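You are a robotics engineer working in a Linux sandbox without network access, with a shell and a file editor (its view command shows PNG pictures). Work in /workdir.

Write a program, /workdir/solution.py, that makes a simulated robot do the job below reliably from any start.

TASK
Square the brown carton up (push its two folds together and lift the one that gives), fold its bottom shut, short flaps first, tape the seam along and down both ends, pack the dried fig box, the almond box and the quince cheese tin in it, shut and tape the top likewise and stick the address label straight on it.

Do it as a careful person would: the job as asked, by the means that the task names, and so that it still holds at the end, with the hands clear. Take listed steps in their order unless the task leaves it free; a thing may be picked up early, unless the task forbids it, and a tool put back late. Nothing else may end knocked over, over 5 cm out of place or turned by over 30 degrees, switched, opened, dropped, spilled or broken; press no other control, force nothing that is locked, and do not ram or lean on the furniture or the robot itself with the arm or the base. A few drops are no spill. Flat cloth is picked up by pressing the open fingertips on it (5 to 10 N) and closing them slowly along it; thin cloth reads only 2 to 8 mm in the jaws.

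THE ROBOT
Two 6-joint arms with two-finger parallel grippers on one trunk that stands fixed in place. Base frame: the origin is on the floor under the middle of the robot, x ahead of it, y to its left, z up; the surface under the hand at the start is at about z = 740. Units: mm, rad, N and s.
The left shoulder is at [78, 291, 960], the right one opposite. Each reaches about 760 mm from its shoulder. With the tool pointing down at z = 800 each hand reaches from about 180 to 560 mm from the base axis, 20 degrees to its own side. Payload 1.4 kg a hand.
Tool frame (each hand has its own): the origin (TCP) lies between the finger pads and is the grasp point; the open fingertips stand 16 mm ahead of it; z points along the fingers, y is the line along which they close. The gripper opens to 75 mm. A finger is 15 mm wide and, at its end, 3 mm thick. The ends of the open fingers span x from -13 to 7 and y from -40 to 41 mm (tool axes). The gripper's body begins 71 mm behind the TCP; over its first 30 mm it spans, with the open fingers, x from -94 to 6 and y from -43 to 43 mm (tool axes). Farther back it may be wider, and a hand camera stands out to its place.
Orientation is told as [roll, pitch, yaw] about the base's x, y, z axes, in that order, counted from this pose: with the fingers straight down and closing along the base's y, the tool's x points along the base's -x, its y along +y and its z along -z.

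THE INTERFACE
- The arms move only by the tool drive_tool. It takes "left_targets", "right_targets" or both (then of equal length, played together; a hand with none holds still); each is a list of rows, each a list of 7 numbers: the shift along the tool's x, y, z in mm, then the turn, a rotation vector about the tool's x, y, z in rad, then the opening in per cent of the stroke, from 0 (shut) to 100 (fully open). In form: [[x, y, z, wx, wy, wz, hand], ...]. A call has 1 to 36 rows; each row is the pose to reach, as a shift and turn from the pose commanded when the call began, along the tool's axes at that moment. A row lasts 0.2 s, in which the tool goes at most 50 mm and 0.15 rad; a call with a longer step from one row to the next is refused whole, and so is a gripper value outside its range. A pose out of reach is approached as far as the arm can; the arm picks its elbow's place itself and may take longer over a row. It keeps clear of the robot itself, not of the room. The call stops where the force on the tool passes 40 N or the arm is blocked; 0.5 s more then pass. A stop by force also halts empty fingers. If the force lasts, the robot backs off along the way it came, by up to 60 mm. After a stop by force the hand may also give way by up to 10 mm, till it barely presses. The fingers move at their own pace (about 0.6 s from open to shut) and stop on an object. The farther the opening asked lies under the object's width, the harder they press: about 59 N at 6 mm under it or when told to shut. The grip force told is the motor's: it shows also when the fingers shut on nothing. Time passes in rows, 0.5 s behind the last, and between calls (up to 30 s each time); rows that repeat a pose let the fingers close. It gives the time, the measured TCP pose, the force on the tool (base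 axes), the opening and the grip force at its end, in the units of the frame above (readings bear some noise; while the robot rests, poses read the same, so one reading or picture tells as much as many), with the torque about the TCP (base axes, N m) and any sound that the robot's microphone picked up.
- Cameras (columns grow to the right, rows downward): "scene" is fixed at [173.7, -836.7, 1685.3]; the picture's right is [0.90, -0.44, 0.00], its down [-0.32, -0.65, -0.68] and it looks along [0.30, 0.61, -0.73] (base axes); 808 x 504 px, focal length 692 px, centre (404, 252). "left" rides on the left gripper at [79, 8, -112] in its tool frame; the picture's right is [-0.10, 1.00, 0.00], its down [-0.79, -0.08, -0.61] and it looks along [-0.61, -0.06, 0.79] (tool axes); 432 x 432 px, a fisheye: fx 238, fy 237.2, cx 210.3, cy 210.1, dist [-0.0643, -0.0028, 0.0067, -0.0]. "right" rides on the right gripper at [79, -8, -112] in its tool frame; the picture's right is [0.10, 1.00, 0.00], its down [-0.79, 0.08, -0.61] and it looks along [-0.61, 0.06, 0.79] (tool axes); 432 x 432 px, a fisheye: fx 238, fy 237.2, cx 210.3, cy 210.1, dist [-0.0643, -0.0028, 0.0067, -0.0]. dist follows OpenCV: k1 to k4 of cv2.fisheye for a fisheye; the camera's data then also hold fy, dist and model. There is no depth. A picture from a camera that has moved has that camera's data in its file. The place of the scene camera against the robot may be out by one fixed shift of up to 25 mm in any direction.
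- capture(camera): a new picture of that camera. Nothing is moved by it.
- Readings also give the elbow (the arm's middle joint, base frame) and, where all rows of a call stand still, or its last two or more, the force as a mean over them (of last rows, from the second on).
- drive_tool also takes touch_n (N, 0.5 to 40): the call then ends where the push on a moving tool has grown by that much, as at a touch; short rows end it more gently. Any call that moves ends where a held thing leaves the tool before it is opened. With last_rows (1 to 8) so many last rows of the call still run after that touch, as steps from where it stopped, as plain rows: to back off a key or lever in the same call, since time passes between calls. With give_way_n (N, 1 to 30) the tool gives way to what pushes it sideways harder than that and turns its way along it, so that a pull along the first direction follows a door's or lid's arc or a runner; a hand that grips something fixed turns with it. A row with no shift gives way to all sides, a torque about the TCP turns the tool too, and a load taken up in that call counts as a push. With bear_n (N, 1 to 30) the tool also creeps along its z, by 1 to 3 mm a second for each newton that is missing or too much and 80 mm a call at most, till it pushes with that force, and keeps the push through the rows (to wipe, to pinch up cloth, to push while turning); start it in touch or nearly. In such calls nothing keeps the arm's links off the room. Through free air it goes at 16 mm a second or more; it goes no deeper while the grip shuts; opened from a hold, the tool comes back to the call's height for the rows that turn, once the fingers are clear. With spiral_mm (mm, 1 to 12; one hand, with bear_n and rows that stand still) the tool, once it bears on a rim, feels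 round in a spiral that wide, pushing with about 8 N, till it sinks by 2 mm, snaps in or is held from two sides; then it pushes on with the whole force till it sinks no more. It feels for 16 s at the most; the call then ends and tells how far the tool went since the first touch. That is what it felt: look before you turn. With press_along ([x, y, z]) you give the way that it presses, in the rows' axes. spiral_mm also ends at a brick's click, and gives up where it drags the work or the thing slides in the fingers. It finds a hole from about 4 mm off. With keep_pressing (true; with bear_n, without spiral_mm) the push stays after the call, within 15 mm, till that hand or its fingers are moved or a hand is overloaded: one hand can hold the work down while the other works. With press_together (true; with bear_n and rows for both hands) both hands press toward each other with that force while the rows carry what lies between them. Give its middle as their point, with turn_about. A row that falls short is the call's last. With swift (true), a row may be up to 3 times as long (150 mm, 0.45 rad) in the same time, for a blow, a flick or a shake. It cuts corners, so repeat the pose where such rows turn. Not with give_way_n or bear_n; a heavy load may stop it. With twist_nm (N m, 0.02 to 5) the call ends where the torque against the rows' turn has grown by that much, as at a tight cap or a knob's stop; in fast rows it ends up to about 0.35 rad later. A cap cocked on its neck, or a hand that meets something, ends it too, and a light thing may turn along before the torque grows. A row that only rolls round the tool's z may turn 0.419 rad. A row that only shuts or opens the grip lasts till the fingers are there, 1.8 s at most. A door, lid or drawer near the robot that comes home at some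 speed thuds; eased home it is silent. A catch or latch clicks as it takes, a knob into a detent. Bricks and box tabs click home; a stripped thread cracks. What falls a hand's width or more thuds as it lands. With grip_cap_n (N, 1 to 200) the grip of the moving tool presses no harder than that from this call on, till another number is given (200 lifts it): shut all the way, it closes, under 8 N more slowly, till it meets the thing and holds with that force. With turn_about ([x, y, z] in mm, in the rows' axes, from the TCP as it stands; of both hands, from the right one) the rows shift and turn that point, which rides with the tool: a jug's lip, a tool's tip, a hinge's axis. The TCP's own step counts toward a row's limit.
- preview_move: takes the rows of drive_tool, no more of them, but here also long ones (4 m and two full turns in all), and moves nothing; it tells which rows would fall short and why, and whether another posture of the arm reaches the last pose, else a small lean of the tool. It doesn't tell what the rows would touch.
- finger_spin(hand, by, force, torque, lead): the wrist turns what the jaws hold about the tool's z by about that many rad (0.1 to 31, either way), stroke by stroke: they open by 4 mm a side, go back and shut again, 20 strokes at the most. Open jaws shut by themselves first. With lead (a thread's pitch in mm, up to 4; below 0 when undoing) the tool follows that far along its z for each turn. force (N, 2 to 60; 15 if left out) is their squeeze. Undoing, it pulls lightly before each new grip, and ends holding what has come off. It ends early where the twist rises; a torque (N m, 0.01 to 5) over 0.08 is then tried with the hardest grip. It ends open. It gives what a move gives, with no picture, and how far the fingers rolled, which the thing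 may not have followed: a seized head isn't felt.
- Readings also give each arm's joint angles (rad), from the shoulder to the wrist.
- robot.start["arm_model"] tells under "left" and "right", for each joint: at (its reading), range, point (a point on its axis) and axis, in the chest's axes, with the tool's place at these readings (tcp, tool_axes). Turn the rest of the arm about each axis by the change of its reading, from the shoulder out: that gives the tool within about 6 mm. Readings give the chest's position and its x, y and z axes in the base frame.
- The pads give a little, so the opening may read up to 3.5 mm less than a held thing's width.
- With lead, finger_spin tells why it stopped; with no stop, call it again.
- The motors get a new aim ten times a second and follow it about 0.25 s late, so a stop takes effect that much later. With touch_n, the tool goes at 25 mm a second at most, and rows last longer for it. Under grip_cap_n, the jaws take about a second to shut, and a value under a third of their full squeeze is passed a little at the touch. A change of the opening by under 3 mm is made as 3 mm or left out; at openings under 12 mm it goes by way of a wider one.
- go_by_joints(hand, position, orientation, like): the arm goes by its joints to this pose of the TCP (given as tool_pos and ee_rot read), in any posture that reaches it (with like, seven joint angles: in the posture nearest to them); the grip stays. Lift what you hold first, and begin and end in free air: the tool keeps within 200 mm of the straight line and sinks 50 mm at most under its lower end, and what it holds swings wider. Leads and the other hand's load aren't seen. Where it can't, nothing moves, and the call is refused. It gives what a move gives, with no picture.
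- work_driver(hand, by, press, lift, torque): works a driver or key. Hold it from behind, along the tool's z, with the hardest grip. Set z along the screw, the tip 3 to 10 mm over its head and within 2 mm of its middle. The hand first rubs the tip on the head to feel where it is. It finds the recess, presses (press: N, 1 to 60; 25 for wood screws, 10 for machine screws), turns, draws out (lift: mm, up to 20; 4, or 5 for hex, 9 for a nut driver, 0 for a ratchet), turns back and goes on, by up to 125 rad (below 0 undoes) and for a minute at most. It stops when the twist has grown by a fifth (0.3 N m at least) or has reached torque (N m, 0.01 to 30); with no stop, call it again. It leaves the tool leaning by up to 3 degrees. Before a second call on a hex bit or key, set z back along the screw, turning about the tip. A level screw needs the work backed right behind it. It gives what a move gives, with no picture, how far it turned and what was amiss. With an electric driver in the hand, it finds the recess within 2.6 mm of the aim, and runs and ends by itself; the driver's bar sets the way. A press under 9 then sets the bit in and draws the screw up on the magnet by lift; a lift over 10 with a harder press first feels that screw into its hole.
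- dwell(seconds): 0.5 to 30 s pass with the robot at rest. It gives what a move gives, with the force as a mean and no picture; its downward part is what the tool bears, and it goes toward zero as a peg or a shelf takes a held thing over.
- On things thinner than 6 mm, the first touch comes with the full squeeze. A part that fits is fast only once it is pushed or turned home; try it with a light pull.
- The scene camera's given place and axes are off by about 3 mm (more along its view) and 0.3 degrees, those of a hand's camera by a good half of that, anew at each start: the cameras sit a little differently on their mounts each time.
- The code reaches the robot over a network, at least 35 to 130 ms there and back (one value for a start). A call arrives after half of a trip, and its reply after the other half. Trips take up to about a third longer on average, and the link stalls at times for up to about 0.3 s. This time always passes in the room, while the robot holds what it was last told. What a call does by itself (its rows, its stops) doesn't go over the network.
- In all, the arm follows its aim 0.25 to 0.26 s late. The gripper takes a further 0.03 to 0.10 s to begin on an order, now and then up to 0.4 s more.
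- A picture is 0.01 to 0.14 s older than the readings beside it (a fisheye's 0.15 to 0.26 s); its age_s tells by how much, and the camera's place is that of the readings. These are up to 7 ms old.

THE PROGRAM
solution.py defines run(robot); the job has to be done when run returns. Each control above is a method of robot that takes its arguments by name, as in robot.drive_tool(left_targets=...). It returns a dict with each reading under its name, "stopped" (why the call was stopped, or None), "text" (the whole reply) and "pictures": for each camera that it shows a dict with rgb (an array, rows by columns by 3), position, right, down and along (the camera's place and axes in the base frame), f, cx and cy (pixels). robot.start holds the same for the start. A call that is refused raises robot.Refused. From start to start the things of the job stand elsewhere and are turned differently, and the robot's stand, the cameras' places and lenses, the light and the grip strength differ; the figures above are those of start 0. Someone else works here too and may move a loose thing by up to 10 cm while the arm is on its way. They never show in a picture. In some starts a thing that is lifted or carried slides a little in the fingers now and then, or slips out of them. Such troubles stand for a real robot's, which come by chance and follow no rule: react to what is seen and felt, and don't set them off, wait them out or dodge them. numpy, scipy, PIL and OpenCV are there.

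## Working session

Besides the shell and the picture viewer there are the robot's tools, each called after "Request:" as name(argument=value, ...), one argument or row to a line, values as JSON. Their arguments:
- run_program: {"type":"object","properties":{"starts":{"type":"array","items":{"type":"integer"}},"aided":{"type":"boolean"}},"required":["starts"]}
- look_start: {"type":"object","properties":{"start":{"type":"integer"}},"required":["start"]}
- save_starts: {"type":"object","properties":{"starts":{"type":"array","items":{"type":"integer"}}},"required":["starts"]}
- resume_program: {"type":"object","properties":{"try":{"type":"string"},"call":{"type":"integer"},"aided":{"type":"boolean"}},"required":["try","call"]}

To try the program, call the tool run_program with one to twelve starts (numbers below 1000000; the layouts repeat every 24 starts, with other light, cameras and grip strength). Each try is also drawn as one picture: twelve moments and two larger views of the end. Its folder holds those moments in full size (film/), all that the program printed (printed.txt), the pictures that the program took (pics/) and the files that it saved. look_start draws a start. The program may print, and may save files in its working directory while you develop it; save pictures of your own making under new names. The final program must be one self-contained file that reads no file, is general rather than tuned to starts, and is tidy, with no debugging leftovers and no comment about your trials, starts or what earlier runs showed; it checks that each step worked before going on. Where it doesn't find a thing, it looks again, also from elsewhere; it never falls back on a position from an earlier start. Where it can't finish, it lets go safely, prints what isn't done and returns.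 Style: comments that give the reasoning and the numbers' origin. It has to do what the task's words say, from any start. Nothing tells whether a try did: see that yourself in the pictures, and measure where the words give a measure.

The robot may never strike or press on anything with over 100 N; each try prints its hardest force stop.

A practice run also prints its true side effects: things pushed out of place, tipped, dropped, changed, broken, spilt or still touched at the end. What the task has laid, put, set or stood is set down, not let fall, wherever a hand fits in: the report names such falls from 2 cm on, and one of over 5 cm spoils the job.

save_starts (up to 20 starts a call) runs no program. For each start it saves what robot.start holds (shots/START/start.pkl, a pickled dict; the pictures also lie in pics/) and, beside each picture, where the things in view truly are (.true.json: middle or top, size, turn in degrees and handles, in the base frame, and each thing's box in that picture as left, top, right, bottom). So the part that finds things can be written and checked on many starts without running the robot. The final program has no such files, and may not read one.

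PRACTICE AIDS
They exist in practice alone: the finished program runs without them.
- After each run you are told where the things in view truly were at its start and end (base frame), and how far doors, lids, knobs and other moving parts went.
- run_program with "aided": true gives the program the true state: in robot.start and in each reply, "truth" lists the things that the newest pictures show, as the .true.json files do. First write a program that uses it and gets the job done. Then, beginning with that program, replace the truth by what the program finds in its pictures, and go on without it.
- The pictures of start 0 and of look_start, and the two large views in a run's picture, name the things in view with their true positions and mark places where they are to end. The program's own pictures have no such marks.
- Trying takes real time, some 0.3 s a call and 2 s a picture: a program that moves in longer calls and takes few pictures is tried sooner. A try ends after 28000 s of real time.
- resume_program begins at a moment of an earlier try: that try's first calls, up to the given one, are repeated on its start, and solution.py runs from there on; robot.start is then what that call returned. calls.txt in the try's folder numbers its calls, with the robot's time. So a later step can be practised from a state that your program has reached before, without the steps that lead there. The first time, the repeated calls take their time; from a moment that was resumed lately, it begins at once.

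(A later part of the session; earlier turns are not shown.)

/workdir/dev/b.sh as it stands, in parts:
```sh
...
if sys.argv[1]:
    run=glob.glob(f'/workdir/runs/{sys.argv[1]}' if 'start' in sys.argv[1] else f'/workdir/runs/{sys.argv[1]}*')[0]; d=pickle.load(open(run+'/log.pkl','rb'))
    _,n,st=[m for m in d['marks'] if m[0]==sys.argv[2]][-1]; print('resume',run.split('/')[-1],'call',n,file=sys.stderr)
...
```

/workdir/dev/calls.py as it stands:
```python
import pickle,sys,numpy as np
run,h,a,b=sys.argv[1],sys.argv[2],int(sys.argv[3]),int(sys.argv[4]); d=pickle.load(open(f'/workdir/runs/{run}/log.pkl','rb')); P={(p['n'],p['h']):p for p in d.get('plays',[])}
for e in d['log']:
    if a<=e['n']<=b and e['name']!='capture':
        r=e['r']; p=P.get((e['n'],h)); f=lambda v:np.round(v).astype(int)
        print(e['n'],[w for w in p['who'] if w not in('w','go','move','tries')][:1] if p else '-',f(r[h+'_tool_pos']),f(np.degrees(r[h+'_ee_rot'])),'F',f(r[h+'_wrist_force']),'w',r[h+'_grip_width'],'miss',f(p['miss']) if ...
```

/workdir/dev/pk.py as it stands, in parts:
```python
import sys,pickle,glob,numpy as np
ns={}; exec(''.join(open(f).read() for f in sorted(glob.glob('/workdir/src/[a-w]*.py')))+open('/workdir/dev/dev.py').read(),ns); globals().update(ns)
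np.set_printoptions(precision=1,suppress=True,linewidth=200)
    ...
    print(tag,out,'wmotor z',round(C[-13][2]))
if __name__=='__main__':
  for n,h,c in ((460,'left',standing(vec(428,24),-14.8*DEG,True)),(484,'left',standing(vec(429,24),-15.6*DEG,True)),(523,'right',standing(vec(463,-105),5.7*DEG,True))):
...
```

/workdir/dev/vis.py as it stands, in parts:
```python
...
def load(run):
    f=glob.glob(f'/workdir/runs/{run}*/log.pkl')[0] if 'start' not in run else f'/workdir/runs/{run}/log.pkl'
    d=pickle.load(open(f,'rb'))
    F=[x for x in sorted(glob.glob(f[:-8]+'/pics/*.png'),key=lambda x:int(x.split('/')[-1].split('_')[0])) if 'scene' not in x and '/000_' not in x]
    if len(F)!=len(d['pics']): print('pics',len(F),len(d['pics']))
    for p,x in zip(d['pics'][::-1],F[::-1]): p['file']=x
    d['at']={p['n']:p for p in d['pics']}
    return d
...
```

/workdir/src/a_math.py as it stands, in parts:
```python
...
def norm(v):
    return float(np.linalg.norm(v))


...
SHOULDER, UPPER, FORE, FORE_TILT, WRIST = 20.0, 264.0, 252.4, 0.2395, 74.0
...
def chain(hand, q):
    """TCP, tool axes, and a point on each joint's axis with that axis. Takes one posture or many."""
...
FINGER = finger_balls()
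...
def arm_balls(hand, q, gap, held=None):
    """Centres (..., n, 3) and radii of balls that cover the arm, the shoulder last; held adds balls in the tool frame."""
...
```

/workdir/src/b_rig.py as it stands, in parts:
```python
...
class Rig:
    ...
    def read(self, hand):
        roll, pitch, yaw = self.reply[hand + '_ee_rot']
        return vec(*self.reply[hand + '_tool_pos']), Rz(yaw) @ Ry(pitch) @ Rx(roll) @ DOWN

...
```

Request:
run_program(
  starts=[0,1,2,3,4,5,6,7],
  aided=true,
)

```text
start 0: the program ran to its end; ended at 1743 s after 776 calls; force stops 0; side effects: none; picture: runs/074_start0/film.png
truly, at the start (base frame, mm): dried fig box middle [366.0, 179.0, 758.0], turned -112.0 degrees; brown carton inside top [440.0, -5.0, 818.0], turned -90.0 degrees; almond box middle [435.0, 340.0, 757.0], turned -50.0 degrees; quince cheese tin middle [385.0, -335.0, 762.0], turned -90.0 degrees; address label middle [595.0, 250.0, 815.0], turned -90.0 degrees; brown carton back bottom flap middle [396.0, -155.0, 751.0], turned to 0.0 degrees (shut 90.0, open 0.0); brown carton right bottom flap middle [400.0, -185.0, 744.0], turned to -0.0 degrees (shut 90.0, open 0.0); brown carton front bottom flap middle [396.0, -5.0, 742.0], turned to 0.0 degrees (shut 90.0, open 0.0); brown carton left bottom flap middle [400.0, 25.0, 748.0], turned to 0.0 degrees (shut 90.0, open 0.0); brown carton back wall middle [490.0, -155.0, 751.0], turned to 178.0 degrees (shut 90.0, open 0.0); brown carton right wall middle [490.0, -185.0, 744.0], turned to 2.0 degrees (shut 90.0, open 0.0); brown carton left wall middle [490.0, 25.0, 748.0], turned to 2.0 degrees (shut 90.0, open 0.0); brown carton back top flap middle [584.0, -155.0, 751.0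], turned to 0.0 degrees (shut 90.0, open 0.0); brown carton right top flap middle [580.0, -185.0, 744.0], turned to -0.0 degrees (shut 90.0, open 0.0); brown carton front top flap middle [584.0, -5.0, 742.0], turned to 0.0 degrees (shut 90.0, open 0.0); brown carton left top flap middle [580.0, 25.0, 748.0], turned to 0.0 degrees (shut 90.0, open 0.0)
truly, at the end (base frame, mm): brown carton middle [536.0, -100.0, 797.0], turned -86.0 degrees; address label middle [493.0, -99.0, 855.0], turned -176.0 degrees; brown carton right top flap middle [463.0, -177.0, 848.0], turned to 92.4 degrees (shut 90.0, open 0.0); brown carton right wall middle [467.0, -215.0, 797.0], turned to 87.7 degrees (shut 90.0, open 0.0); brown carton back top flap middle [422.0, -114.0, 853.0], turned to 90.2 degrees (shut 90.0, open 0.0); brown carton back wall middle [383.0, -116.0, 797.0], turned to 92.3 degrees (shut 90.0, open 0.0); brown carton front top flap middle [498.0, -103.0, 853.0], turned to 90.2 degrees (shut 90.0, open 0.0); red tape gun middle [513.0, -414.0, 769.0], turned 9.0 degrees; brown carton left top flap middle [456.0, -39.0, 845.0], turned to 96.6 degrees (shut 90.0, open 0.0); label feeder middle [621.0, 250.0, 777.0], turned -90.0 degrees
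truly, parts that move: brown carton back bottom flap turns from 90 (shut) to 0 (open) degrees: 0 at the start, -16.1 to 90.4 on the way, 90 at the end; brown carton right bottom flap turns from 90 (shut) to 0 (open) degrees: -0 at the start, -0 to 154.8 on the way, 89.7 at the end; brown carton front bottom flap turns from 90 (shut) to 0 (open) degrees: 0 at the start, -1.7 to 90.5 on the way, 90 at the end; brown carton left bottom flap turns from 90 (shut) to 0 (open) degrees: 0 at the start, -0.1 to 156.6 on the way, 89.7 at the end; brown carton back wall turns from 90 (shut) to 0 (open) degrees: 178 at the start, 46.5 to 178 on the way, 92.3 at the end; brown carton right wall turns from 90 (shut) to 0 (open) degrees: 2 at the start, 2 to 133.5 on the way, 87.7 at the end; brown carton left wall turns from 90 (shut) to 0 (open) degrees: 2 at the start, 2 to 133.5 on the way, 87.7 at the end; brown carton back top flap turns from 90 (shut) to 0 (open) degrees: 0 at the start, -0.1 to 90.4 on the way, 90.2 at the end

start 1: the program ran to its end; ended at 1624 s after 680 calls; force stops 0; side effects: parcel gun is still touched; picture: runs/074_start1/film.png
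truly, at the start (base frame, mm): brown carton middle [390.0, -7.0, 742.0], turned -80.0 degrees; dried fig box middle [284.0, 257.0, 758.0], turned 46.0 degrees; brown carton inside top [341.0, -16.0, 818.0], turned -80.0 degrees; almond box middle [436.0, 194.0, 757.0], turned 87.0 degrees; quince cheese tin middle [252.0, -309.0, 762.0], turned -74.0 degrees; address label middle [530.0, 266.0, 815.0], turned -76.0 degrees; brown carton back bottom flap middle [324.0, -171.0, 751.0], turned to 0.0 degrees (shut 90.0, open 0.0); brown carton back wall middle [416.0, -154.0, 751.0], turned to 178.0 degrees (shut 90.0, open 0.0); brown carton front bottom flap middle [297.0, -23.0, 742.0], turned to 0.0 degrees (shut 90.0, open 0.0); brown carton left bottom flap middle [296.0, 7.0, 748.0], turned to 0.0 degrees (shut 90.0, open 0.0); brown carton left wall middle [385.0, 23.0, 748.0], turned to 2.0 degrees (shut 90.0, open 0.0); brown carton back top flap middle [508.0, -138.0, 751.0], turned to 0.0 degrees (shut 90.0, open 0.0); brown carton front top flap middle [482.0, 10.0, 742.0], turned to 0.0 degrees (shut 90.0, open 0.0); brown carton left top flap middle [473.0, 39.0, 748.0], turned to 0.0 degrees (shut 90.0, open 0.0); red tape gun middle [449.0, -354.0, 769.0], turned 25.0 degrees; label feeder middle [555.0, 273.0, 777.0], turned -76.0 degrees
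truly, at the end (base frame, mm): brown carton middle [558.0, -96.0, 797.0], turned -87.0 degrees; address label middle [530.0, 266.0, 815.0], turned -76.0 degrees; red tape gun middle [490.0, 98.0, 973.0], turned -86.0 degrees; brown carton left top flap middle [479.0, -35.0, 848.0], turned to 92.3 degrees (shut 90.0, open 0.0); brown carton back top flap middle [443.0, -109.0, 853.0], turned to 90.3 degrees (shut 90.0, open 0.0); brown carton front top flap middle [520.0, -98.0, 853.0], turned to 90.3 degrees (shut 90.0, open 0.0); brown carton left wall middle [475.0, 3.0, 797.0], turned to 87.6 degrees (shut 90.0, open 0.0); label feeder middle [555.0, 273.0, 777.0], turned -76.0 degrees; brown carton right top flap middle [484.0, -172.0, 848.0], turned to 91.2 degrees (shut 90.0, open 0.0); brown carton back wall middle [405.0, -111.0, 797.0], turned to 92.4 degrees (shut 90.0, open 0.0); brown carton right wall middle [488.0, -210.0, 797.0], turned to 87.6 degrees (shut 90.0, open 0.0); leaflet middle [741.0, -76.0, 873.0], turned -90.0 degrees
truly, parts that move: brown carton back bottom flap turns from 90 (shut) to 0 (open) degrees: 0 at the start, -20.6 to 90.4 on the way, 90 at the end; brown carton back wall turns from 90 (shut) to 0 (open) degrees: 178 at the start, 45.5 to 178 on the way, 92.4 at the end; brown carton front bottom flap turns from 90 (shut) to 0 (open) degrees: 0 at the start, -1.6 to 90.5 on the way, 90 at the end; brown carton left bottom flap turns from 90 (shut) to 0 (open) degrees: 0 at the start, -0.9 to 159.4 on the way, 89.7 at the end; brown carton left wall turns from 90 (shut) to 0 (open) degrees: 2 at the start, 2 to 134.5 on the way, 87.6 at the end; brown carton back top flap turns from 90 (shut) to 0 (open) degrees: 0 at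 the start, -1 to 90.4 on the way, 90.3 at the end; brown carton front top flap turns from 90 (shut) to 0 (open) degrees: 0 at the start, -2.3 to 90.4 on the way, 90.3 at the end; brown carton left top flap turns from 90 (shut) to 0 (open) degrees: 0 at the start, 0 to 152.3 on the way, 92.3 at the end

start 2: the program ran to its end; ended at 257 s after 145 calls; force stops 1, the hardest at 40 N; side effects: none; picture: runs/074_start2/film.png
truly, at the start (base frame, mm): brown carton middle [409.0, -38.0, 742.0], turned -28.0 degrees; dried fig box middle [366.0, 202.0, 758.0], turned -120.0 degrees; brown carton inside top [386.0, -81.0, 818.0], turned -28.0 degrees; almond box middle [463.0, 255.0, 757.0], turned 82.0 degrees; quince cheese tin middle [413.0, -243.0, 762.0], turned -103.0 degrees; address label middle [550.0, 263.0, 815.0], turned -94.0 degrees; brown carton left bottom flap middle [340.0, -102.0, 748.0], turned to 0.0 degrees (shut 90.0, open 0.0); brown carton front bottom flap middle [365.0, -120.0, 742.0], turned to 0.0 degrees (shut 90.0, open 0.0); brown carton left wall middle [383.0, -23.0, 748.0], turned to 2.0 degrees (shut 90.0, open 0.0); brown carton left top flap middle [426.0, 56.0, 748.0], turned to 0.0 degrees (shut 90.0, open 0.0); brown carton front top flap middle [454.0, 45.0, 742.0], turned to 0.0 degrees (shut 90.0, open 0.0); brown carton back bottom flap middle [496.0, -192.0, 751.0], turned to 0.0 degrees (shut 90.0, open 0.0); brown carton back wall middle [541.0, -109.0, 751.0], turned to 178.0 degrees (shut 90.0, open 0.0); brown carton right bottom flap middle [525.0, -203.0, 744.0], turned to -0.0 degrees (shut 90.0, open 0.0); brown carton back top flap middle [586.0, -27.0, 751.0], turned to 0.0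 degrees (shut 90.0, open 0.0); label feeder middle [576.0, 262.0, 777.0], turned -94.0 degrees
truly, at the end (base frame, mm): brown carton middle [409.0, -38.0, 742.0], turned -28.0 degrees; dried fig box middle [366.0, 202.0, 758.0], turned -120.0 degrees; brown carton inside top [386.0, -81.0, 818.0], turned -28.0 degrees; almond box middle [463.0, 255.0, 757.0], turned 82.0 degrees; quince cheese tin middle [413.0, -243.0, 762.0], turned -103.0 degrees; address label middle [551.0, 263.0, 815.0], turned -94.0 degrees; red tape gun middle [482.0, -406.0, 769.0], turned 10.0 degrees; brown carton front bottom flap middle [365.0, -120.0, 742.0], turned to 0.0 degrees (shut 90.0, open 0.0); brown carton left bottom flap middle [340.0, -102.0, 748.0], turned to 0.0 degrees (shut 90.0, open 0.0); brown carton back bottom flap middle [496.0, -192.0, 751.0], turned to 0.0 degrees (shut 90.0, open 0.0); brown carton right bottom flap middle [525.0, -203.0, 744.0], turned to -0.0 degrees (shut 90.0, open 0.0); label feeder middle [577.0, 262.0, 777.0], turned -94.0 degrees; brown carton left wall middle [383.0, -23.0, 748.0], turned to 2.0 degrees (shut 90.0, open 0.0); brown carton left top flap middle [426.0, 56.0, 748.0], turned to 0.0 degrees (shut 90.0, open 0.0); brown carton back wall middle [541.0, -109.0, 751.0], turned to 178.0 degrees (shut 90.0, open 0.0); brown carton front top flap middle [454.0, 45.0, 742.0], turned to 0.0 degrees (shut 90.0, open 0.0)
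truly, parts that move: brown carton left bottom flap turns from 90 (shut) to 0 (open) degrees: 0 at the start, 0 to 0 on the way, 0 at the end; brown carton front bottom flap turns from 90 (shut) to 0 (open) degrees: 0 at the start, 0 to 0 on the way, 0 at the end; brown carton left wall turns from 90 (shut) to 0 (open) degrees: 2 at the start, 2 to 2 on the way, 2 at the end; brown carton left top flap turns from 90 (shut) to 0 (open) degrees: 0 at the start, 0 to 0 on the way, 0 at the end; brown carton front top flap turns from 90 (shut) to 0 (open) degrees: 0 at the start, 0 to 0 on the way, 0 at the end; brown carton back bottom flap turns from 90 (shut) to 0 (open) degrees: 0 at the start, 0 to 0 on the way, 0 at the end; brown carton back wall turns from 90 (shut) to 0 (open) degrees: 178 at the start, 178 to 178 on the way, 178 at the end; brown carton right bottom flap turns from 90 (shut) to 0 (open) degrees: -0 at the start, -0 to -0 on the way, -0 at the end

start 3: the program ran to its end; ended at 1800 s after 795 calls; force stops 0; side effects: none; picture: runs/074_start3/film.png
truly, at the start (base frame, mm): dried fig box middle [381.0, 88.0, 758.0], turned -175.0 degrees; brown carton inside top [435.0, -66.0, 818.0], turned -108.0 degrees; almond box middle [359.0, 218.0, 757.0], turned 131.0 degrees; quince cheese tin middle [338.0, -350.0, 762.0], turned -105.0 degrees; address label middle [486.0, 229.0, 815.0], turned -59.0 degrees; brown carton back bottom flap middle [347.0, -195.0, 751.0], turned to 0.0 degrees (shut 90.0, open 0.0); brown carton back wall middle [436.0, -224.0, 751.0], turned to 178.0 degrees (shut 90.0, open 0.0); brown carton front bottom flap middle [393.0, -53.0, 742.0], turned to 0.0 degrees (shut 90.0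, open 0.0); brown carton left bottom flap middle [405.0, -25.0, 748.0], turned to 0.0 degrees (shut 90.0, open 0.0); brown carton back top flap middle [525.0, -253.0, 751.0], turned to 0.0 degrees (shut 90.0, open 0.0); brown carton left wall middle [491.0, -53.0, 748.0], turned to 2.0 degrees (shut 90.0, open 0.0); label feeder middle [508.0, 243.0, 777.0], turned -59.0 degrees; brown carton front top flap middle [571.0, -110.0, 742.0], turned to 0.0 degrees (shut 90.0, open 0.0); brown carton left top flap middle [577.0, -80.0, 748.0], turned to 0.0 degrees (shut 90.0, open 0.0); red tape gun middle [514.0, -507.0, 769.0], turned 25.0 degrees; leaflet middle [767.0, -110.0, 873.0], turned -108.0 degrees
truly, at the end (base frame, mm): brown carton middle [521.0, -101.0, 797.0], turned -87.0 degrees; address label middle [476.0, -99.0, 855.0], turned -178.0 degrees; brown carton right top flap middle [447.0, -176.0, 848.0], turned to 92.4 degrees (shut 90.0, open 0.0); brown carton right wall middle [450.0, -214.0, 797.0], turned to 88.0 degrees (shut 90.0, open 0.0); brown carton back top flap middle [406.0, -112.0, 853.0], turned to 90.2 degrees (shut 90.0, open 0.0); brown carton back wall middle [368.0, -114.0, 797.0], turned to 92.0 degrees (shut 90.0, open 0.0); label feeder middle [508.0, 243.0, 777.0], turned -59.0 degrees; brown carton front top flap middle [483.0, -103.0, 853.0], turned to 90.3 degrees (shut 90.0, open 0.0); brown carton left top flap middle [442.0, -38.0, 845.0], turned to 96.0 degrees (shut 90.0, open 0.0); red tape gun middle [506.0, -511.0, 769.0], turned 27.0 degrees; brown carton left wall middle [439.0, -1.0, 797.0], turned to 88.0 degrees (shut 90.0, open 0.0)
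truly, parts that move: brown carton back bottom flap turns from 90 (shut) to 0 (open) degrees: 0 at the start, -14.7 to 90.5 on the way, 90 at the end; brown carton back wall turns from 90 (shut) to 0 (open) degrees: 178 at the start, 45 to 178 on the way, 92 at the end; brown carton front bottom flap turns from 90 (shut) to 0 (open) degrees: 0 at the start, -1.5 to 90.6 on the way, 90 at the end; brown carton left bottom flap turns from 90 (shut) to 0 (open) degrees: 0 at the start, 0 to 159.9 on the way, 89.7 at the end; brown carton back top flap turns from 90 (shut) to 0 (open) degrees: 0 at the start, -0.8 to 90.4 on the way, 90.2 at the end; brown carton left wall turns from 90 (shut) to 0 (open) degrees: 2 at the start, 2 to 135 on the way, 88 at the end; brown carton front top flap turns from 90 (shut) to 0 (open) degrees: 0 at the start, -2.3 to 90.5 on the way, 90.3 at the end; brown carton left top flap turns from 90 (shut) to 0 (open) degrees: 0 at the start, 0 to 158.3 on the way, 96 at the end

start 4: the program ran to its end; ended at 1714 s after 749 calls; force stops 0; side effects: none; picture: runs/074_start4/film.png
truly, at the start (base frame, mm): dried fig box middle [434.0, 231.0, 758.0], turned 115.0 degrees; brown carton inside top [345.0, 7.0, 818.0], turned -105.0 degrees; almond box middle [365.0, 349.0, 757.0], turned 23.0 degrees; quince cheese tin middle [297.0, -309.0, 762.0], turned -113.0 degrees; address label middle [572.0, 267.0, 815.0], turned -70.0 degrees; brown carton back wall middle [355.0, -151.0, 751.0], turned to 178.0 degrees (shut 90.0, open 0.0); brown carton back bottom flap middle [264.0, -127.0, 751.0], turned to 0.0 degrees (shut 90.0, open 0.0); brown carton right wall middle [347.0, -180.0, 744.0], turned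 to 2.0 degrees (shut 90.0, open 0.0); brown carton right bottom flap middle [260.0, -157.0, 744.0], turned to -0.0 degrees (shut 90.0, open 0.0); brown carton back top flap middle [446.0, -175.0, 751.0], turned to 0.0 degrees (shut 90.0, open 0.0); brown carton right top flap middle [434.0, -203.0, 744.0], turned to -0.0 degrees (shut 90.0, open 0.0); brown carton front bottom flap middle [302.0, 18.0, 742.0], turned to 0.0 degrees (shut 90.0, open 0.0); brown carton left wall middle [401.0, 23.0, 748.0], turned to 2.0 degrees (shut 90.0, open 0.0); brown carton left bottom flap middle [314.0, 46.0, 748.0], turned to 0.0 degrees (shut 90.0, open 0.0); brown carton front top flap middle [484.0, -30.0, 742.0], turned to 0.0 degrees (shut 90.0, open 0.0); brown carton left top flap middle [488.0, 0.0, 748.0], turned to 0.0 degrees (shut 90.0, open 0.0)
truly, at the end (base frame, mm): brown carton middle [553.0, -95.0, 797.0], turned -86.0 degrees; address label middle [507.0, -100.0, 855.0], turned -177.0 degrees; brown carton right top flap middle [480.0, -171.0, 847.0], turned to 92.6 degrees (shut 90.0, open 0.0); brown carton right wall middle [483.0, -209.0, 797.0], turned to 88.6 degrees (shut 90.0, open 0.0); brown carton back top flap middle [438.0, -107.0, 853.0], turned to 90.2 degrees (shut 90.0, open 0.0); brown carton back wall middle [400.0, -109.0, 797.0], turned to 91.4 degrees (shut 90.0, open 0.0); red tape gun middle [501.0, -376.0, 769.0], turned -4.0 degrees; brown carton front top flap middle [515.0, -98.0, 853.0], turned to 90.3 degrees (shut 90.0, open 0.0); label feeder middle [596.0, 276.0, 777.0], turned -70.0 degrees; brown carton left top flap middle [472.0, -34.0, 846.0], turned to 95.0 degrees (shut 90.0, open 0.0); brown carton left wall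 middle [469.0, 4.0, 797.0], turned to 88.6 degrees (shut 90.0, open 0.0)
truly, parts that move: brown carton back wall turns from 90 (shut) to 0 (open) degrees: 178 at the start, 47.6 to 178 on the way, 91.4 at the end; brown carton back bottom flap turns from 90 (shut) to 0 (open) degrees: 0 at the start, -18.3 to 90.5 on the way, 90 at the end; brown carton right wall turns from 90 (shut) to 0 (open) degrees: 2 at the start, 2 to 132.4 on the way, 88.6 at the end; brown carton right bottom flap turns from 90 (shut) to 0 (open) degrees: -0 at the start, -0 to 153.8 on the way, 89.7 at the end; brown carton back top flap turns from 90 (shut) to 0 (open) degrees: 0 at the start, -1.3 to 90.5 on the way, 90.2 at the end; brown carton right top flap turns from 90 (shut) to 0 (open) degrees: -0 at the start, -0.1 to 152.5 on the way, 92.6 at the end; brown carton front bottom flap turns from 90 (shut) to 0 (open) degrees: 0 at the start, -2.8 to 90.6 on the way, 90 at the end; brown carton left wall turns from 90 (shut) to 0 (open) degrees: 2 at the start, 2 to 132.4 on the way, 88.6 at the end

start 5: the program ran to its end; ended at 1836 s after 808 calls; force stops 0; side effects: none; picture: runs/074_start5/film.png
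truly, at the start (base frame, mm): brown carton middle [493.0, -60.0, 742.0], turned -59.0 degrees; dried fig box middle [426.0, 212.0, 758.0], turned -62.0 degrees; brown carton inside top [451.0, -86.0, 818.0], turned -59.0 degrees; almond box middle [483.0, 339.0, 757.0], turned 179.0 degrees; quince cheese tin middle [409.0, -233.0, 762.0], turned -91.0 degrees; address label middle [651.0, 280.0, 815.0], turned -85.0 degrees; brown carton left bottom flap middle [401.0, -81.0, 748.0], turned to 0.0 degrees (shut 90.0, open 0.0); brown carton front bottom flap middle [413.0, -109.0, 742.0], turned to 0.0 degrees (shut 90.0, open 0.0); brown carton left wall middle [478.0, -34.0, 748.0], turned to 2.0 degrees (shut 90.0, open 0.0); brown carton back bottom flap middle [492.0, -237.0, 751.0], turned to 0.0 degrees (shut 90.0, open 0.0); brown carton left top flap middle [555.0, 12.0, 748.0], turned to 0.0 degrees (shut 90.0, open 0.0); brown carton back wall middle [572.0, -188.0, 751.0], turned to 178.0 degrees (shut 90.0, open 0.0); brown carton front top flap middle [574.0, -11.0, 742.0], turned to 0.0 degrees (shut 90.0, open 0.0); brown carton back top flap middle [652.0, -139.0, 751.0], turned to 0.0 degrees (shut 90.0, open 0.0)
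truly, at the end (base frame, mm): brown carton middle [534.0, -105.0, 797.0], turned -87.0 degrees; address label middle [488.0, -106.0, 855.0], turned -178.0 degrees; brown carton right top flap middle [460.0, -181.0, 848.0], turned to 91.7 degrees (shut 90.0, open 0.0); brown carton right wall middle [463.0, -219.0, 797.0], turned to 87.4 degrees (shut 90.0, open 0.0); brown carton back top flap middle [419.0, -117.0, 853.0], turned to 90.1 degrees (shut 90.0, open 0.0); brown carton back wall middle [381.0, -119.0, 797.0], turned to 92.6 degrees (shut 90.0, open 0.0); brown carton front top flap middle [496.0, -107.0, 853.0], turned to 90.2 degrees (shut 90.0, open 0.0); brown carton left top flap middle [456.0, -43.0, 846.0], turned to 95.1 degrees (shut 90.0, open 0.0); brown carton left wall middle [452.0, -5.0, 797.0], turned to 87.4 degrees (shut 90.0, open 0.0); label feeder middle [677.0, 283.0, 777.0], turned -85.0 degrees; red tape gun middle [644.0, -372.0, 769.0], turned -14.0 degrees
truly, parts that move: brown carton left bottom flap turns from 90 (shut) to 0 (open) degrees: 0 at the start, -0.5 to 155 on the way, 89.7 at the end; brown carton front bottom flap turns from 90 (shut) to 0 (open) degrees: 0 at the start, -1.5 to 90.4 on the way, 90 at the end; brown carton left wall turns from 90 (shut) to 0 (open) degrees: 2 at the start, 2 to 132.8 on the way, 87.4 at the end; brown carton back bottom flap turns from 90 (shut) to 0 (open) degrees: 0 at the start, -16.3 to 90.3 on the way, 90 at the end; brown carton left top flap turns from 90 (shut) to 0 (open) degrees: 0 at the start, -0.2 to 156.7 on the way, 95.1 at the end; brown carton back wall turns from 90 (shut) to 0 (open) degrees: 178 at the start, 47.2 to 178 on the way, 92.6 at the end; brown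 carton front top flap turns from 90 (shut) to 0 (open) degrees: 0 at the start, -2.7 to 90.5 on the way, 90.2 at the end; brown carton back top flap turns from 90 (shut) to 0 (open) degrees: 0 at the start, -1.1 to 90.4 on the way, 90.1 at the end

start 6: the program ran to its end; ended at 1695 s after 704 calls; force stops 0; side effects: parcel gun is still touched; picture: runs/074_start6/film.png
truly, at the start (base frame, mm): dried fig box middle [353.0, 113.0, 758.0], turned -84.0 degrees; brown carton inside top [440.0, -55.0, 818.0], turned -90.0 degrees; almond box middle [417.0, 288.0, 757.0], turned -80.0 degrees; quince cheese tin middle [385.0, -385.0, 762.0], turned -90.0 degrees; address label middle [595.0, 200.0, 815.0], turned -90.0 degrees; brown carton back bottom flap middle [396.0, -205.0, 751.0], turned to 0.0 degrees (shut 90.0, open 0.0); brown carton right bottom flap middle [400.0, -235.0, 744.0], turned to -0.0 degrees (shut 90.0, open 0.0); brown carton back wall middle [490.0, -205.0, 751.0], turned to 178.0 degrees (shut 90.0, open 0.0); brown carton front bottom flap middle [396.0, -55.0, 742.0], turned to 0.0 degrees (shut 90.0, open 0.0); brown carton right wall middle [490.0, -235.0, 744.0], turned to 2.0 degrees (shut 90.0, open 0.0); brown carton left bottom flap middle [400.0, -25.0, 748.0], turned to 0.0 degrees (shut 90.0, open 0.0); brown carton left wall middle [490.0, -25.0, 748.0], turned to 2.0 degrees (shut 90.0, open 0.0); brown carton back top flap middle [584.0, -205.0, 751.0], turned to 0.0 degrees (shut 90.0, open 0.0); brown carton right top flap middle [580.0, -235.0, 744.0], turned to -0.0 degrees (shut 90.0, open 0.0); label feeder middle [621.0, 200.0, 777.0], turned -90.0 degrees; brown carton front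 top flap middle [584.0, -55.0, 742.0], turned to 0.0 degrees (shut 90.0, open 0.0)
truly, at the end (base frame, mm): brown carton middle [557.0, 29.0, 797.0], turned -112.0 degrees; address label middle [595.0, 200.0, 815.0], turned -90.0 degrees; red tape gun middle [472.0, 55.0, 976.0], turned -92.0 degrees; brown carton left top flap middle [513.0, 118.0, 847.0], turned to 93.4 degrees (shut 90.0, open 0.0); brown carton back top flap middle [448.0, 67.0, 853.0], turned to 90.3 degrees (shut 90.0, open 0.0); brown carton right top flap middle [458.0, -8.0, 848.0], turned to 91.3 degrees (shut 90.0, open 0.0); brown carton front top flap middle [522.0, 44.0, 853.0], turned to 90.3 degrees (shut 90.0, open 0.0); brown carton left wall middle [526.0, 154.0, 797.0], turned to 87.5 degrees (shut 90.0, open 0.0); brown carton back wall middle [413.0, 82.0, 797.0], turned to 92.5 degrees (shut 90.0, open 0.0); brown carton right wall middle [445.0, -44.0, 797.0], turned to 87.5 degrees (shut 90.0, open 0.0); label feeder middle [621.0, 200.0, 777.0], turned -90.0 degrees
truly, parts that move: brown carton back bottom flap turns from 90 (shut) to 0 (open) degrees: 0 at the start, -15.8 to 90.4 on the way, 90 at the end; brown carton right bottom flap turns from 90 (shut) to 0 (open) degrees: -0 at the start, -0 to 152.6 on the way, 89.7 at the end; brown carton back wall turns from 90 (shut) to 0 (open) degrees: 178 at the start, 45 to 178 on the way, 92.5 at the end; brown carton front bottom flap turns from 90 (shut) to 0 (open) degrees: 0 at the start, -1.4 to 90.5 on the way, 90 at the end; brown carton right wall turns from 90 (shut) to 0 (open) degrees: 2 at the start, 2 to 135 on the way, 87.5 at the end; brown carton left bottom flap turns from 90 (shut) to 0 (open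) degrees: 0 at the start, -0.2 to 157.6 on the way, 89.7 at the end; brown carton left wall turns from 90 (shut) to 0 (open) degrees: 2 at the start, 2 to 135 on the way, 87.5 at the end; brown carton back top flap turns from 90 (shut) to 0 (open) degrees: 0 at the start, 0 to 90.4 on the way, 90.3 at the end

start 7: the program ran to its end; ended at 1862 s after 790 calls; force stops 0; side effects: none; picture: runs/074_start7/film.png
truly, at the start (base frame, mm): brown carton middle [426.0, 23.0, 742.0], turned -96.0 degrees; dried fig box middle [354.0, 251.0, 758.0], turned -103.0 degrees; brown carton inside top [377.0, 29.0, 818.0], turned -96.0 degrees; almond box middle [325.0, 392.0, 757.0], turned -41.0 degrees; quince cheese tin middle [341.0, -250.0, 762.0], turned -82.0 degrees; address label middle [542.0, 301.0, 815.0], turned -115.0 degrees; brown carton back bottom flap middle [317.0, -116.0, 751.0], turned to 0.0 degrees (shut 90.0, open 0.0); brown carton right bottom flap middle [318.0, -146.0, 744.0], turned to -0.0 degrees (shut 90.0, open 0.0); brown carton back wall middle [411.0, -126.0, 751.0], turned to 178.0 degrees (shut 90.0, open 0.0); brown carton right wall middle [407.0, -156.0, 744.0], turned to 2.0 degrees (shut 90.0, open 0.0); brown carton front bottom flap middle [333.0, 33.0, 742.0], turned to 0.0 degrees (shut 90.0, open 0.0); brown carton left bottom flap middle [340.0, 63.0, 748.0], turned to 0.0 degrees (shut 90.0, open 0.0); label feeder middle [566.0, 291.0, 777.0], turned -115.0 degrees; brown carton left wall middle [429.0, 53.0, 748.0], turned to 2.0 degrees (shut 90.0, open 0.0); brown carton back top flap middle [504.0, -135.0, 751.0], turned to 0.0 degrees (shut 90.0, open 0.0); brown carton right top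 flap middle [497.0, -165.0, 744.0], turned to -0.0 degrees (shut 90.0, open 0.0)
truly, at the end (base frame, mm): address label middle [499.0, -102.0, 855.0], turned -175.0 degrees; brown carton right top flap middle [468.0, -178.0, 849.0], turned to 90.9 degrees (shut 90.0, open 0.0); brown carton right wall middle [472.0, -216.0, 797.0], turned to 87.6 degrees (shut 90.0, open 0.0); brown carton back top flap middle [426.0, -115.0, 853.0], turned to 90.2 degrees (shut 90.0, open 0.0); brown carton back wall middle [388.0, -118.0, 797.0], turned to 92.4 degrees (shut 90.0, open 0.0); brown carton front top flap middle [502.0, -103.0, 853.0], turned to 90.2 degrees (shut 90.0, open 0.0); label feeder middle [566.0, 291.0, 777.0], turned -115.0 degrees; brown carton left top flap middle [460.0, -40.0, 846.0], turned to 94.8 degrees (shut 90.0, open 0.0); red tape gun middle [569.0, -367.0, 769.0], turned 5.0 degrees; brown carton left wall middle [456.0, -2.0, 797.0], turned to 87.6 degrees (shut 90.0, open 0.0)
truly, parts that move: brown carton back bottom flap turns from 90 (shut) to 0 (open) degrees: 0 at the start, -18 to 90.4 on the way, 90 at the end; brown carton right bottom flap turns from 90 (shut) to 0 (open) degrees: -0 at the start, -0 to 154.3 on the way, 89.7 at the end; brown carton back wall turns from 90 (shut) to 0 (open) degrees: 178 at the start, 45 to 178 on the way, 92.4 at the end; brown carton right wall turns from 90 (shut) to 0 (open) degrees: 2 at the start, 2 to 135 on the way, 87.6 at the end; brown carton front bottom flap turns from 90 (shut) to 0 (open) degrees: 0 at the start, -1.5 to 90.4 on the way, 90 at the end; brown carton left bottom flap turns from 90 (shut) to 0 (open) degrees: 0 at the start, 0 to 155.7 on the way, 89.7 at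 the end; brown carton left wall turns from 90 (shut) to 0 (open) degrees: 2 at the start, 2 to 135 on the way, 87.6 at the end; brown carton back top flap turns from 90 (shut) to 0 (open) degrees: 0 at the start, -0.3 to 90.4 on the way, 90.2 at the end
```

```bash
cd /workdir && dev/S 074
```

```text
0 x t=1743 calls 776 cpu 89 tapes 2  [ 6.9, -33.8, 0.3] , 0.0  
    crease left#544: left flap does not fold
1 tfold t=1624 calls 680 cpu 180 tapes 2  
    crease left#183: left flap does not fold 
    hold_beside#673: right hand out of reach, approached as far a 
    hold_beside#668: row 1 (row 1: arm would meet other arm; short by 
    STOPPED: THE RIGHT ARM FINDS NO FREE WAY. 
    STOPPED: THE RIGHT ARM FINDS NO FREE WAY. 
    STOPPED: THE RIGHT ARM FINDS NO FREE WAY. 
    STOPPED: THE RIGHT ARM FINDS NO FREE WAY. 
    NOT DONE: TAPE THE TOP; STICK THE LABEL ON; PUT THE TAPE GUN BACK; CLE
2 btape t=257 calls 145 cpu 18 tapes 0  
    take almond#65: almond is not in left hand 
    take almond#79: almond is not in left hand 
    take almond#92: almond is not in left hand 
    take almond#106: almond is not in left hand 
    take almond#119: almond is not in left hand 
    STOPPED: THE ALMOND IS NOT IN THE LEFT HAND. 
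    NOT DONE: SQUARE THE CARTON UP; FOLD ITS BOTTOM SHUT; TAPE THE BOTTOM;
3 x t=1800 calls 795 cpu 94 tapes 2  [ 6.9, -31.9, 0.3] , -0.9 
4 x t=1714 calls 749 cpu 87 tapes 2  [ 0.3, -30.7, 0.3] , -0.9 
5 x t=1836 calls 808 cpu 89 tapes 2  [ 4.5, -30.7, 0.4] , -0.8  
    search#55: gun keeps being moved 
    take fig#446: fig keeps being moved 
    put#456: row 4 (left hand): held thing left tool
6 tfold t=1695 calls 704 cpu 171 tapes 3  
    hold_beside#640: right hand out of reach, approached as far a 
    hold_beside#634: row 1 (row 1: arm would meet other arm; short by 
    hold_beside#688: right hand out of reach, approached as far a 
    hold_beside#682: row 1 (row 1: arm would meet other arm; short by 
    STOPPED: THE CARTON WAS NOT FOUND AGAIN. 
    STOPPED: THE RIGHT ARM FINDS NO FREE WAY. 
    STOPPED: THE RIGHT ARM FINDS NO FREE WAY. 
    STOPPED: THE RIGHT ARM FINDS NO FREE WAY. 
    NOT DONE: TAPE THE TOP; STICK THE LABEL ON; PUT THE TAPE GUN BACK; CLE
7 x t=1862 calls 789 cpu 90 tapes 3  [ 4.3, -35.2, 0.3] , 0.6  
    square#107: carton does not stay square 
    hold_beside#329: right hand out of reach, approached as far a 
    hold_beside#324: row 2 (row 2: arm would meet other arm; short by 
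    hold_beside#332: left hand out of reach, approached as far as 
    hold_beside#333: right hand out of reach, approached as far a
```

```bash
cd /workdir && for s in 1 6 7; do grep -A3 -B1 "hold_beside" runs/074_start$s/log.txt | grep -E "choose|short by" | sed -E 's/ +/ /g; s/right hand out of reach, approached as far as the arm can//' | cut -c1-150 | head -7; echo; done; for s in 0 3 4 5; do grep -A1 -B1 "hold_beside" runs/074_start$s/log.txt | grep choose | tr -s ' ' | tr '\n' ';'; echo; done; python3 dev/calls.py 074_start1 right 668 675; python3 dev/calls.py 074_start1 left 670 675 | tail -3
```

```text
 choose r 1.00 (85d)
 choose l 0.99 (15 0d -20d -150d)
 choose r 1.00 (85d)
 choose l 0.96 (15 -16d 0d 60d)
 >> #673 t=1606  : row 1 (row 1: the arm would meet the other arm; short by 6.0 mm and 0.017 rad)
 !!RETRY row 1 (row 1: the arm would meet the other arm; short by 6.0 mm and 0.017 rad)

 choose r 1.00 (76d)
 choose l 0.54 (15 -16d -10d 30d)
 choose r 1.00 (85d)
 choose l 1.00 (-10 -8d -20d 0d)
 >> #640 t=1522  : row 1 (row 1: the arm would meet the other arm; short by 5.0 mm and 0.017 rad)
 !!RETRY row 1 (row 1: the arm would meet the other arm; short by 5.0 mm and 0.017 rad)
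 choose l 1.00 (40 -8d -10d 0d)

 choose r 1.00 (73d)
 choose l 0.50 (15 -16d -20d 0d)
 >> #329 t=820  : row 2 (row 2: the arm would meet the other arm; short by 9.0 mm and 0.035 rad)
 !!RETRY row 2 (row 2: the arm would meet the other arm; short by 9.0 mm and 0.035 rad)
 choose r -83.33 (85d)
 choose l 1.00 (15 -24d 0d 60d)
 choose r 1.00 (73d)

 choose r 1.00 (85d); choose l 1.00 (15 0d -20d -150d); choose r 1.00 (79d); choose l 1.00 (15 -16d -20d 0d);
 choose r 1.00 (85d); choose l 0.95 (-10 -16d -10d 30d); choose r 1.00 (82d); choose l 1.00 (-10 -8d -28d 0d);
 choose r 1.00 (85d); choose l 0.92 (15 -24d -10d 30d); choose r 1.00 (79d); choose l 0.88 (15 -16d -20d 0d);
 choose r 1.00 (85d); choose l 0.95 (-10 -16d -10d 30d); choose r 1.00 (85d); choose l 1.00 (15 -8d -20d 0d);
668 ['roll'] [453 168 927] [-92 -10  94] F [-3 -6  3] w 21.8 miss [-3  0 -6] rip, rip
669 - [452 168 927] [-92 -10  94] F [-2 -6  2] w 21.8 miss  
670 - [452 168 927] [-92 -10  94] F [-2 -7  3] w 21.8 miss  
671 - [453 169 927] [-92 -10  94] F [-2 -6  3] w 21.8 miss  
672 - [452 169 927] [-93 -10  94] F [-2 -5  2] w 21.8 miss  
673 - [452 169 927] [-93 -10  94] F [-3 -6  3] w 21.8 miss  
674 - [452 169 927] [-93 -10  94] F [-1 -6  2] w 21.8 miss  
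675 ['back_off'] [476 137 964] [-93 -10  95] F [-1  2 -7] w 21.8 miss [ -1  -6 -16] snap
673 - [ 412 -116  877] [-17  -5  62] F [-3  4 12] w 0.0 miss  
674 ['back_off'] [ 410 -115  940] [-18  -4  62] F [-7  8 -3] w 0.0 miss [-2  1  2] 
675 - [ 410 -115  940] [-18  -4  62] F [-4  6 -2] w 0.0 miss  snap
```

```bash
cd /workdir && cat > dev/guard.py <<'E'
import sys,pickle,glob,re,numpy as np
ns={}; exec(''.join(open(f).read() for f in sorted(glob.glob('/workdir/src/[a-w]*.py'))),ns); globals().update(ns)
np.set_printoptions(precision=1,suppress=True,linewidth=200)
nf=2*len(FINGER); names=np.array(['finger']*nf+['plate']*12+['hmotor']*4+['rod']*4+['cam']+['wmotor','wmid']+['fore']*6+['upper']*5)
def pairs(ql,qr,k=2):
    (a,ra),(b,rb)=arm_balls('left',ql,0),arm_balls('right',qr,22); D=np.linalg.norm(a[:,None]-b[None],axis=2)-ra[:,None]-rb[None]; out={}
    for i,j in zip(*np.unravel_index(np.argsort(D,None)[:600],D.shape)): out.setdefault(f"{names[i]}{i-np.argmax(names==names[i])}" [:7 if names[i] in('fore','upper') else len(names[i])]+'/'+f"{names[j]}{j-np.argmax(names==names[j])}"[:7 if names[j] in('fore','upper') else len(names[j])],round(D[i,j]))
    return list(out.items())[:k]
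def cases(pat):
  for run in sorted(glob.glob(f'runs/{pat}')):
    d=pickle.load(open(run+'/log.pkl','rb')); L={e['n']:e for e in d['log']}; P=d.get('plays',[]); last={}; on=False; seq=[]
    for p in P+[None]:
        if p and 'hold_beside' in p['who']: on=True; last[p['h']]=p; n0=p['n']; seq=[]; continue
        if on and (p is None or p['h']=='left'):
            on=False; ev=[n for n in range(n0,(p['n'] if p else n0+3)) if n in L and any('meet the other' in str(v) for v in L[n]['r'].values())]
            yield run.split('/')[1],ev,last['left'],(seq or [last['right']]),L
        if p:
            last[p['h']]=p
            if on: seq.append(p)
if __name__=='__main__':
  for name,ev,l,seq,L in cases(sys.argv[1]):
    S=[seq[-1]] if ev else seq
    c=min((pairs(l['sent'],r['sent']) for r in S),key=lambda x:x[0][1]); m=min((pairs(l['read'],r['read'],1) for r in S),key=lambda x:x[0][1]); x=min((pairs(l['read'],r['sent'],1) for r in S),key=lambda x:x[0][1])
    print(name[2:].replace('_start','/'),'HIT' if ev else '   ','cmd',*[f'{a} {b}' for a,b in c],'| read',*m[0],'| Lread-Rcmd',*x[0])
E
python3 dev/guard.py '07[134]_start*'
```

```text
1/0     cmd upper1/wmotor 38 upper0/wmotor 51 | read upper1/wmotor 40 | Lread-Rcmd upper1/wmotor 36
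1/0     cmd upper1/wmotor 31 upper0/wmotor 41 | read upper1/wmotor 47 | Lread-Rcmd upper1/wmotor 39
1/14     cmd upper1/wmotor 47 upper2/wmotor 54 | read upper1/wmotor 53 | Lread-Rcmd upper1/wmotor 48
1/14     cmd upper1/wmotor 37 fore3/fore4 39 | read upper1/wmotor 53 | Lread-Rcmd upper1/wmotor 45
1/9     cmd upper1/wmotor 41 upper2/wmotor 43 | read upper1/wmotor 44 | Lread-Rcmd upper1/wmotor 42
1/9     cmd upper1/wmotor 32 upper2/wmotor 38 | read upper2/wmotor 48 | Lread-Rcmd upper1/wmotor 41
3/9     cmd upper2/wmotor 41 upper1/wmotor 46 | read upper2/wmotor 44 | Lread-Rcmd upper2/wmotor 42
3/9     cmd upper1/wmotor 29 upper2/wmotor 31 | read upper2/wmotor 41 | Lread-Rcmd upper2/wmotor 39
3/9     cmd upper1/wmotor 57 upper2/wmotor 60 | read upper1/wmotor 63 | Lread-Rcmd upper1/wmotor 58
3/9     cmd upper1/wmotor 21 upper2/wmotor 33 | read upper2/wmotor 47 | Lread-Rcmd upper1/wmotor 35
4/0     cmd upper1/wmotor 41 upper2/wmotor 56 | read upper1/wmotor 46 | Lread-Rcmd upper1/wmotor 43
4/0     cmd upper1/wmotor 31 fore3/fore3 45 | read upper1/wmotor 49 | Lread-Rcmd upper1/wmotor 41
4/0     cmd fore3/fore4 66 cam/fore3 67 | read cam/fore3 66 | Lread-Rcmd cam/fore3 68
4/0     cmd upper1/wmotor 37 fore3/fore3 46 | read fore3/fore4 61 | Lread-Rcmd upper1/wmotor 51
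4/1     cmd upper1/wmotor 37 upper0/wmotor 54 | read upper1/wmotor 38 | Lread-Rcmd upper1/wmotor 36
4/1     cmd upper1/wmotor 30 upper0/wmotor 46 | read upper1/wmotor 46 | Lread-Rcmd upper1/wmotor 38
4/1     cmd fore3/fore5 57 fore3/fore4 62 | read fore3/fore5 61 | Lread-Rcmd fore3/fore5 62
4/1 HIT cmd fore3/fore4 37 fore4/fore4 37 | read fore3/fore5 52 | Lread-Rcmd fore3/fore5 53
4/3     cmd cam/upper0 56 upper1/wmotor 60 | read cam/upper0 54 | Lread-Rcmd cam/upper0 55
4/3     cmd fore3/fore4 37 fore3/fore3 42 | read cam/upper0 50 | Lread-Rcmd cam/upper0 43
4/3     cmd cam/fore3 61 cam/fore4 63 | read cam/fore3 55 | Lread-Rcmd cam/fore3 58
4/3     cmd fore3/fore3 42 fore3/fore4 43 | read cam/upper0 48 | Lread-Rcmd cam/upper0 44
4/4     cmd upper1/wmotor 50 upper2/wmotor 60 | read upper1/wmotor 59 | Lread-Rcmd upper1/wmotor 54
4/4     cmd upper1/wmotor 31 fore3/fore3 37 | read upper1/wmotor 54 | Lread-Rcmd upper1/wmotor 46
4/4     cmd upper1/wmotor 57 upper2/wmotor 60 | read upper1/wmotor 62 | Lread-Rcmd upper1/wmotor 56
4/4     cmd upper1/wmotor 37 upper2/wmotor 39 | read upper2/wmotor 53 | Lread-Rcmd upper2/wmotor 48
4/5     cmd cam/upper0 53 upper1/wmotor 59 | read cam/upper0 56 | Lread-Rcmd cam/upper0 57
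4/5     cmd cam/upper0 34 cam/upper1 37 | read cam/upper0 45 | Lread-Rcmd cam/upper0 39
4/5     cmd cam/fore4 61 cam/fore3 62 | read cam/fore4 60 | Lread-Rcmd cam/fore4 62
4/5     cmd fore3/fore4 44 fore3/fore3 50 | read cam/upper0 48 | Lread-Rcmd cam/upper0 44
4/6     cmd cam/upper0 52 upper1/wmotor 62 | read cam/upper0 50 | Lread-Rcmd cam/upper0 50
4/6     cmd fore3/fore3 31 fore2/fore3 37 | read cam/upper0 42 | Lread-Rcmd cam/upper0 35
4/6     cmd cam/upper0 61 fore3/fore5 64 | read cam/upper0 58 | Lread-Rcmd cam/upper0 59
4/6 HIT cmd fore3/fore4 40 fore4/fore4 41 | read fore3/fore5 61 | Lread-Rcmd fore3/fore4 59
4/6     cmd cam/fore4 55 cam/upper0 57 | read cam/fore4 46 | Lread-Rcmd cam/fore4 51
4/6 HIT cmd upper0/fore3 38 fore3/fore4 39 | read cam/fore4 48 | Lread-Rcmd cam/fore4 58
4/7     cmd upper1/wmotor 29 upper0/wmotor 34 | read upper1/wmotor 33 | Lread-Rcmd upper1/wmotor 29
4/7 HIT cmd upper1/wmotor 22 upper0/wmotor 25 | read upper1/wmotor 36 | Lread-Rcmd upper1/wmotor 32
4/7     cmd upper1/wmotor 64 upper1/fore2 64 | read upper1/fore2 69 | Lread-Rcmd upper1/wmotor 65
4/7     cmd fore3/fore4 43 upper1/fore2 45 | read fore2/fore4 66 | Lread-Rcmd upper1/fore2 61
4/7     cmd upper1/wmotor 57 fore2/fore3 63 | read fore2/fore3 64 | Lread-Rcmd upper1/wmotor 60
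4/7     cmd upper1/wmotor 18 upper2/wmotor 36 | read upper1/wmotor 46 | Lread-Rcmd upper1/wmotor 35
```

```bash
cd /workdir && cat > dev/guard2.py <<'E'
exec(open('dev/guard.py').read().split("if __name__")[0])
def segs(h,q):
    p,R,pts,turns=chain(h,q); sh,el,fo,wr=pts[1:5]; knee=el+np.cross((fo-el)/FORE,turns[1])*55; t=np.linspace(0,1,25)[:,None]
    return dict(U=sh+(el-sh)*t,S=el+(fo-el)*t,K=knee+(fo-knee)*t,C=el+(knee-el)*t)
def dist(ql,qr):
    a,b=segs('left',ql),segs('right',qr); return {i+j:np.linalg.norm(a[i][:,None]-b[j][None],axis=2).min() for i in a for j in b}
rows=[]; keys=('SS','KK','SK','KS','US','UK','SU','KU','CK','KC')
for name,ev,l,seq,L in cases('07[134]_start*'):
    if l['push'][2]>-5: continue
    S=[seq[-1]] if ev else seq; D=[dist(l['sent'],r['sent']) for r in S]; m={k:min(d[k] for d in D) for k in keys}
    if ev or min(m['SS'],m['KK'])<128: print(name[2:].replace('_start','/').ljust(5),'HIT' if ev else '   ',*[f'{k} {m[k]:.0f}' for k in keys])
E
python3 dev/guard2.py; grep -n "UPPER\b.*=\|FORE.*=" src/a_math.py | head -3 | cut -c1-200
```

```text
1/0       SS 123 KK 126 SK 101 KS 151 US 137 UK 129 SU 190 KU 200 CK 136 KC 162
1/14      SS 125 KK 118 SK 98 KS 148 US 140 UK 133 SU 166 KU 174 CK 142 KC 136
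1/9       SS 125 KK 119 SK 97 KS 148 US 131 UK 125 SU 166 KU 174 CK 138 KC 139
3/9       SS 124 KK 115 SK 98 KS 141 US 135 UK 133 SU 168 KU 172 CK 160 KC 139
3/9       SS 120 KK 123 SK 101 KS 144 US 138 UK 127 SU 181 KU 189 CK 132 KC 150
4/0       SS 124 KK 124 SK 100 KS 149 US 137 UK 130 SU 180 KU 188 CK 136 KC 150
4/0       SS 124 KK 123 SK 102 KS 145 US 158 UK 144 SU 181 KU 189 CK 146 KC 149
4/1       SS 126 KK 124 SK 101 KS 152 US 139 UK 132 SU 181 KU 190 CK 140 KC 152
4/1   HIT SS 120 KK 113 SK 90 KS 145 US 148 UK 121 SU 159 KU 167 CK 121 KC 132
4/3       SS 118 KK 116 SK 92 KS 144 US 140 UK 129 SU 172 KU 180 CK 131 KC 143
4/3       SS 122 KK 120 SK 99 KS 144 US 161 UK 140 SU 178 KU 185 CK 141 KC 147
4/4       SS 118 KK 114 SK 95 KS 139 US 142 UK 137 SU 169 KU 174 CK 148 KC 138
4/4       SS 120 KK 119 SK 98 KS 141 US 149 UK 136 SU 173 KU 180 CK 143 KC 142
4/5       SS 118 KK 114 SK 92 KS 142 US 149 UK 138 SU 169 KU 177 CK 140 KC 138
4/5       SS 129 KK 124 SK 103 KS 151 US 164 UK 143 SU 176 KU 185 CK 143 KC 145
4/6       SS 109 KK 110 SK 88 KS 133 US 145 UK 138 SU 180 KU 187 CK 141 KC 151
4/6   HIT SS 122 KK 118 SK 94 KS 148 US 150 UK 125 SU 167 KU 175 CK 125 KC 140
4/6   HIT SS 115 KK 115 SK 90 KS 141 US 144 UK 123 SU 174 KU 180 CK 123 KC 149
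4/7   HIT SS 108 KK 118 SK 94 KS 135 US 128 UK 126 SU 212 KU 216 CK 134 KC 195
4/7       SS 128 KK 122 SK 99 KS 152 US 135 UK 129 SU 168 KU 177 CK 143 KC 145
4/7       SS 112 KK 116 SK 97 KS 132 US 150 UK 143 SU 189 KU 192 CK 150 KC 157
99:SHOULDER, UPPER, FORE, FORE_TILT, WRIST = 20.0, 264.0, 252.4, 0.2395, 74.0
```

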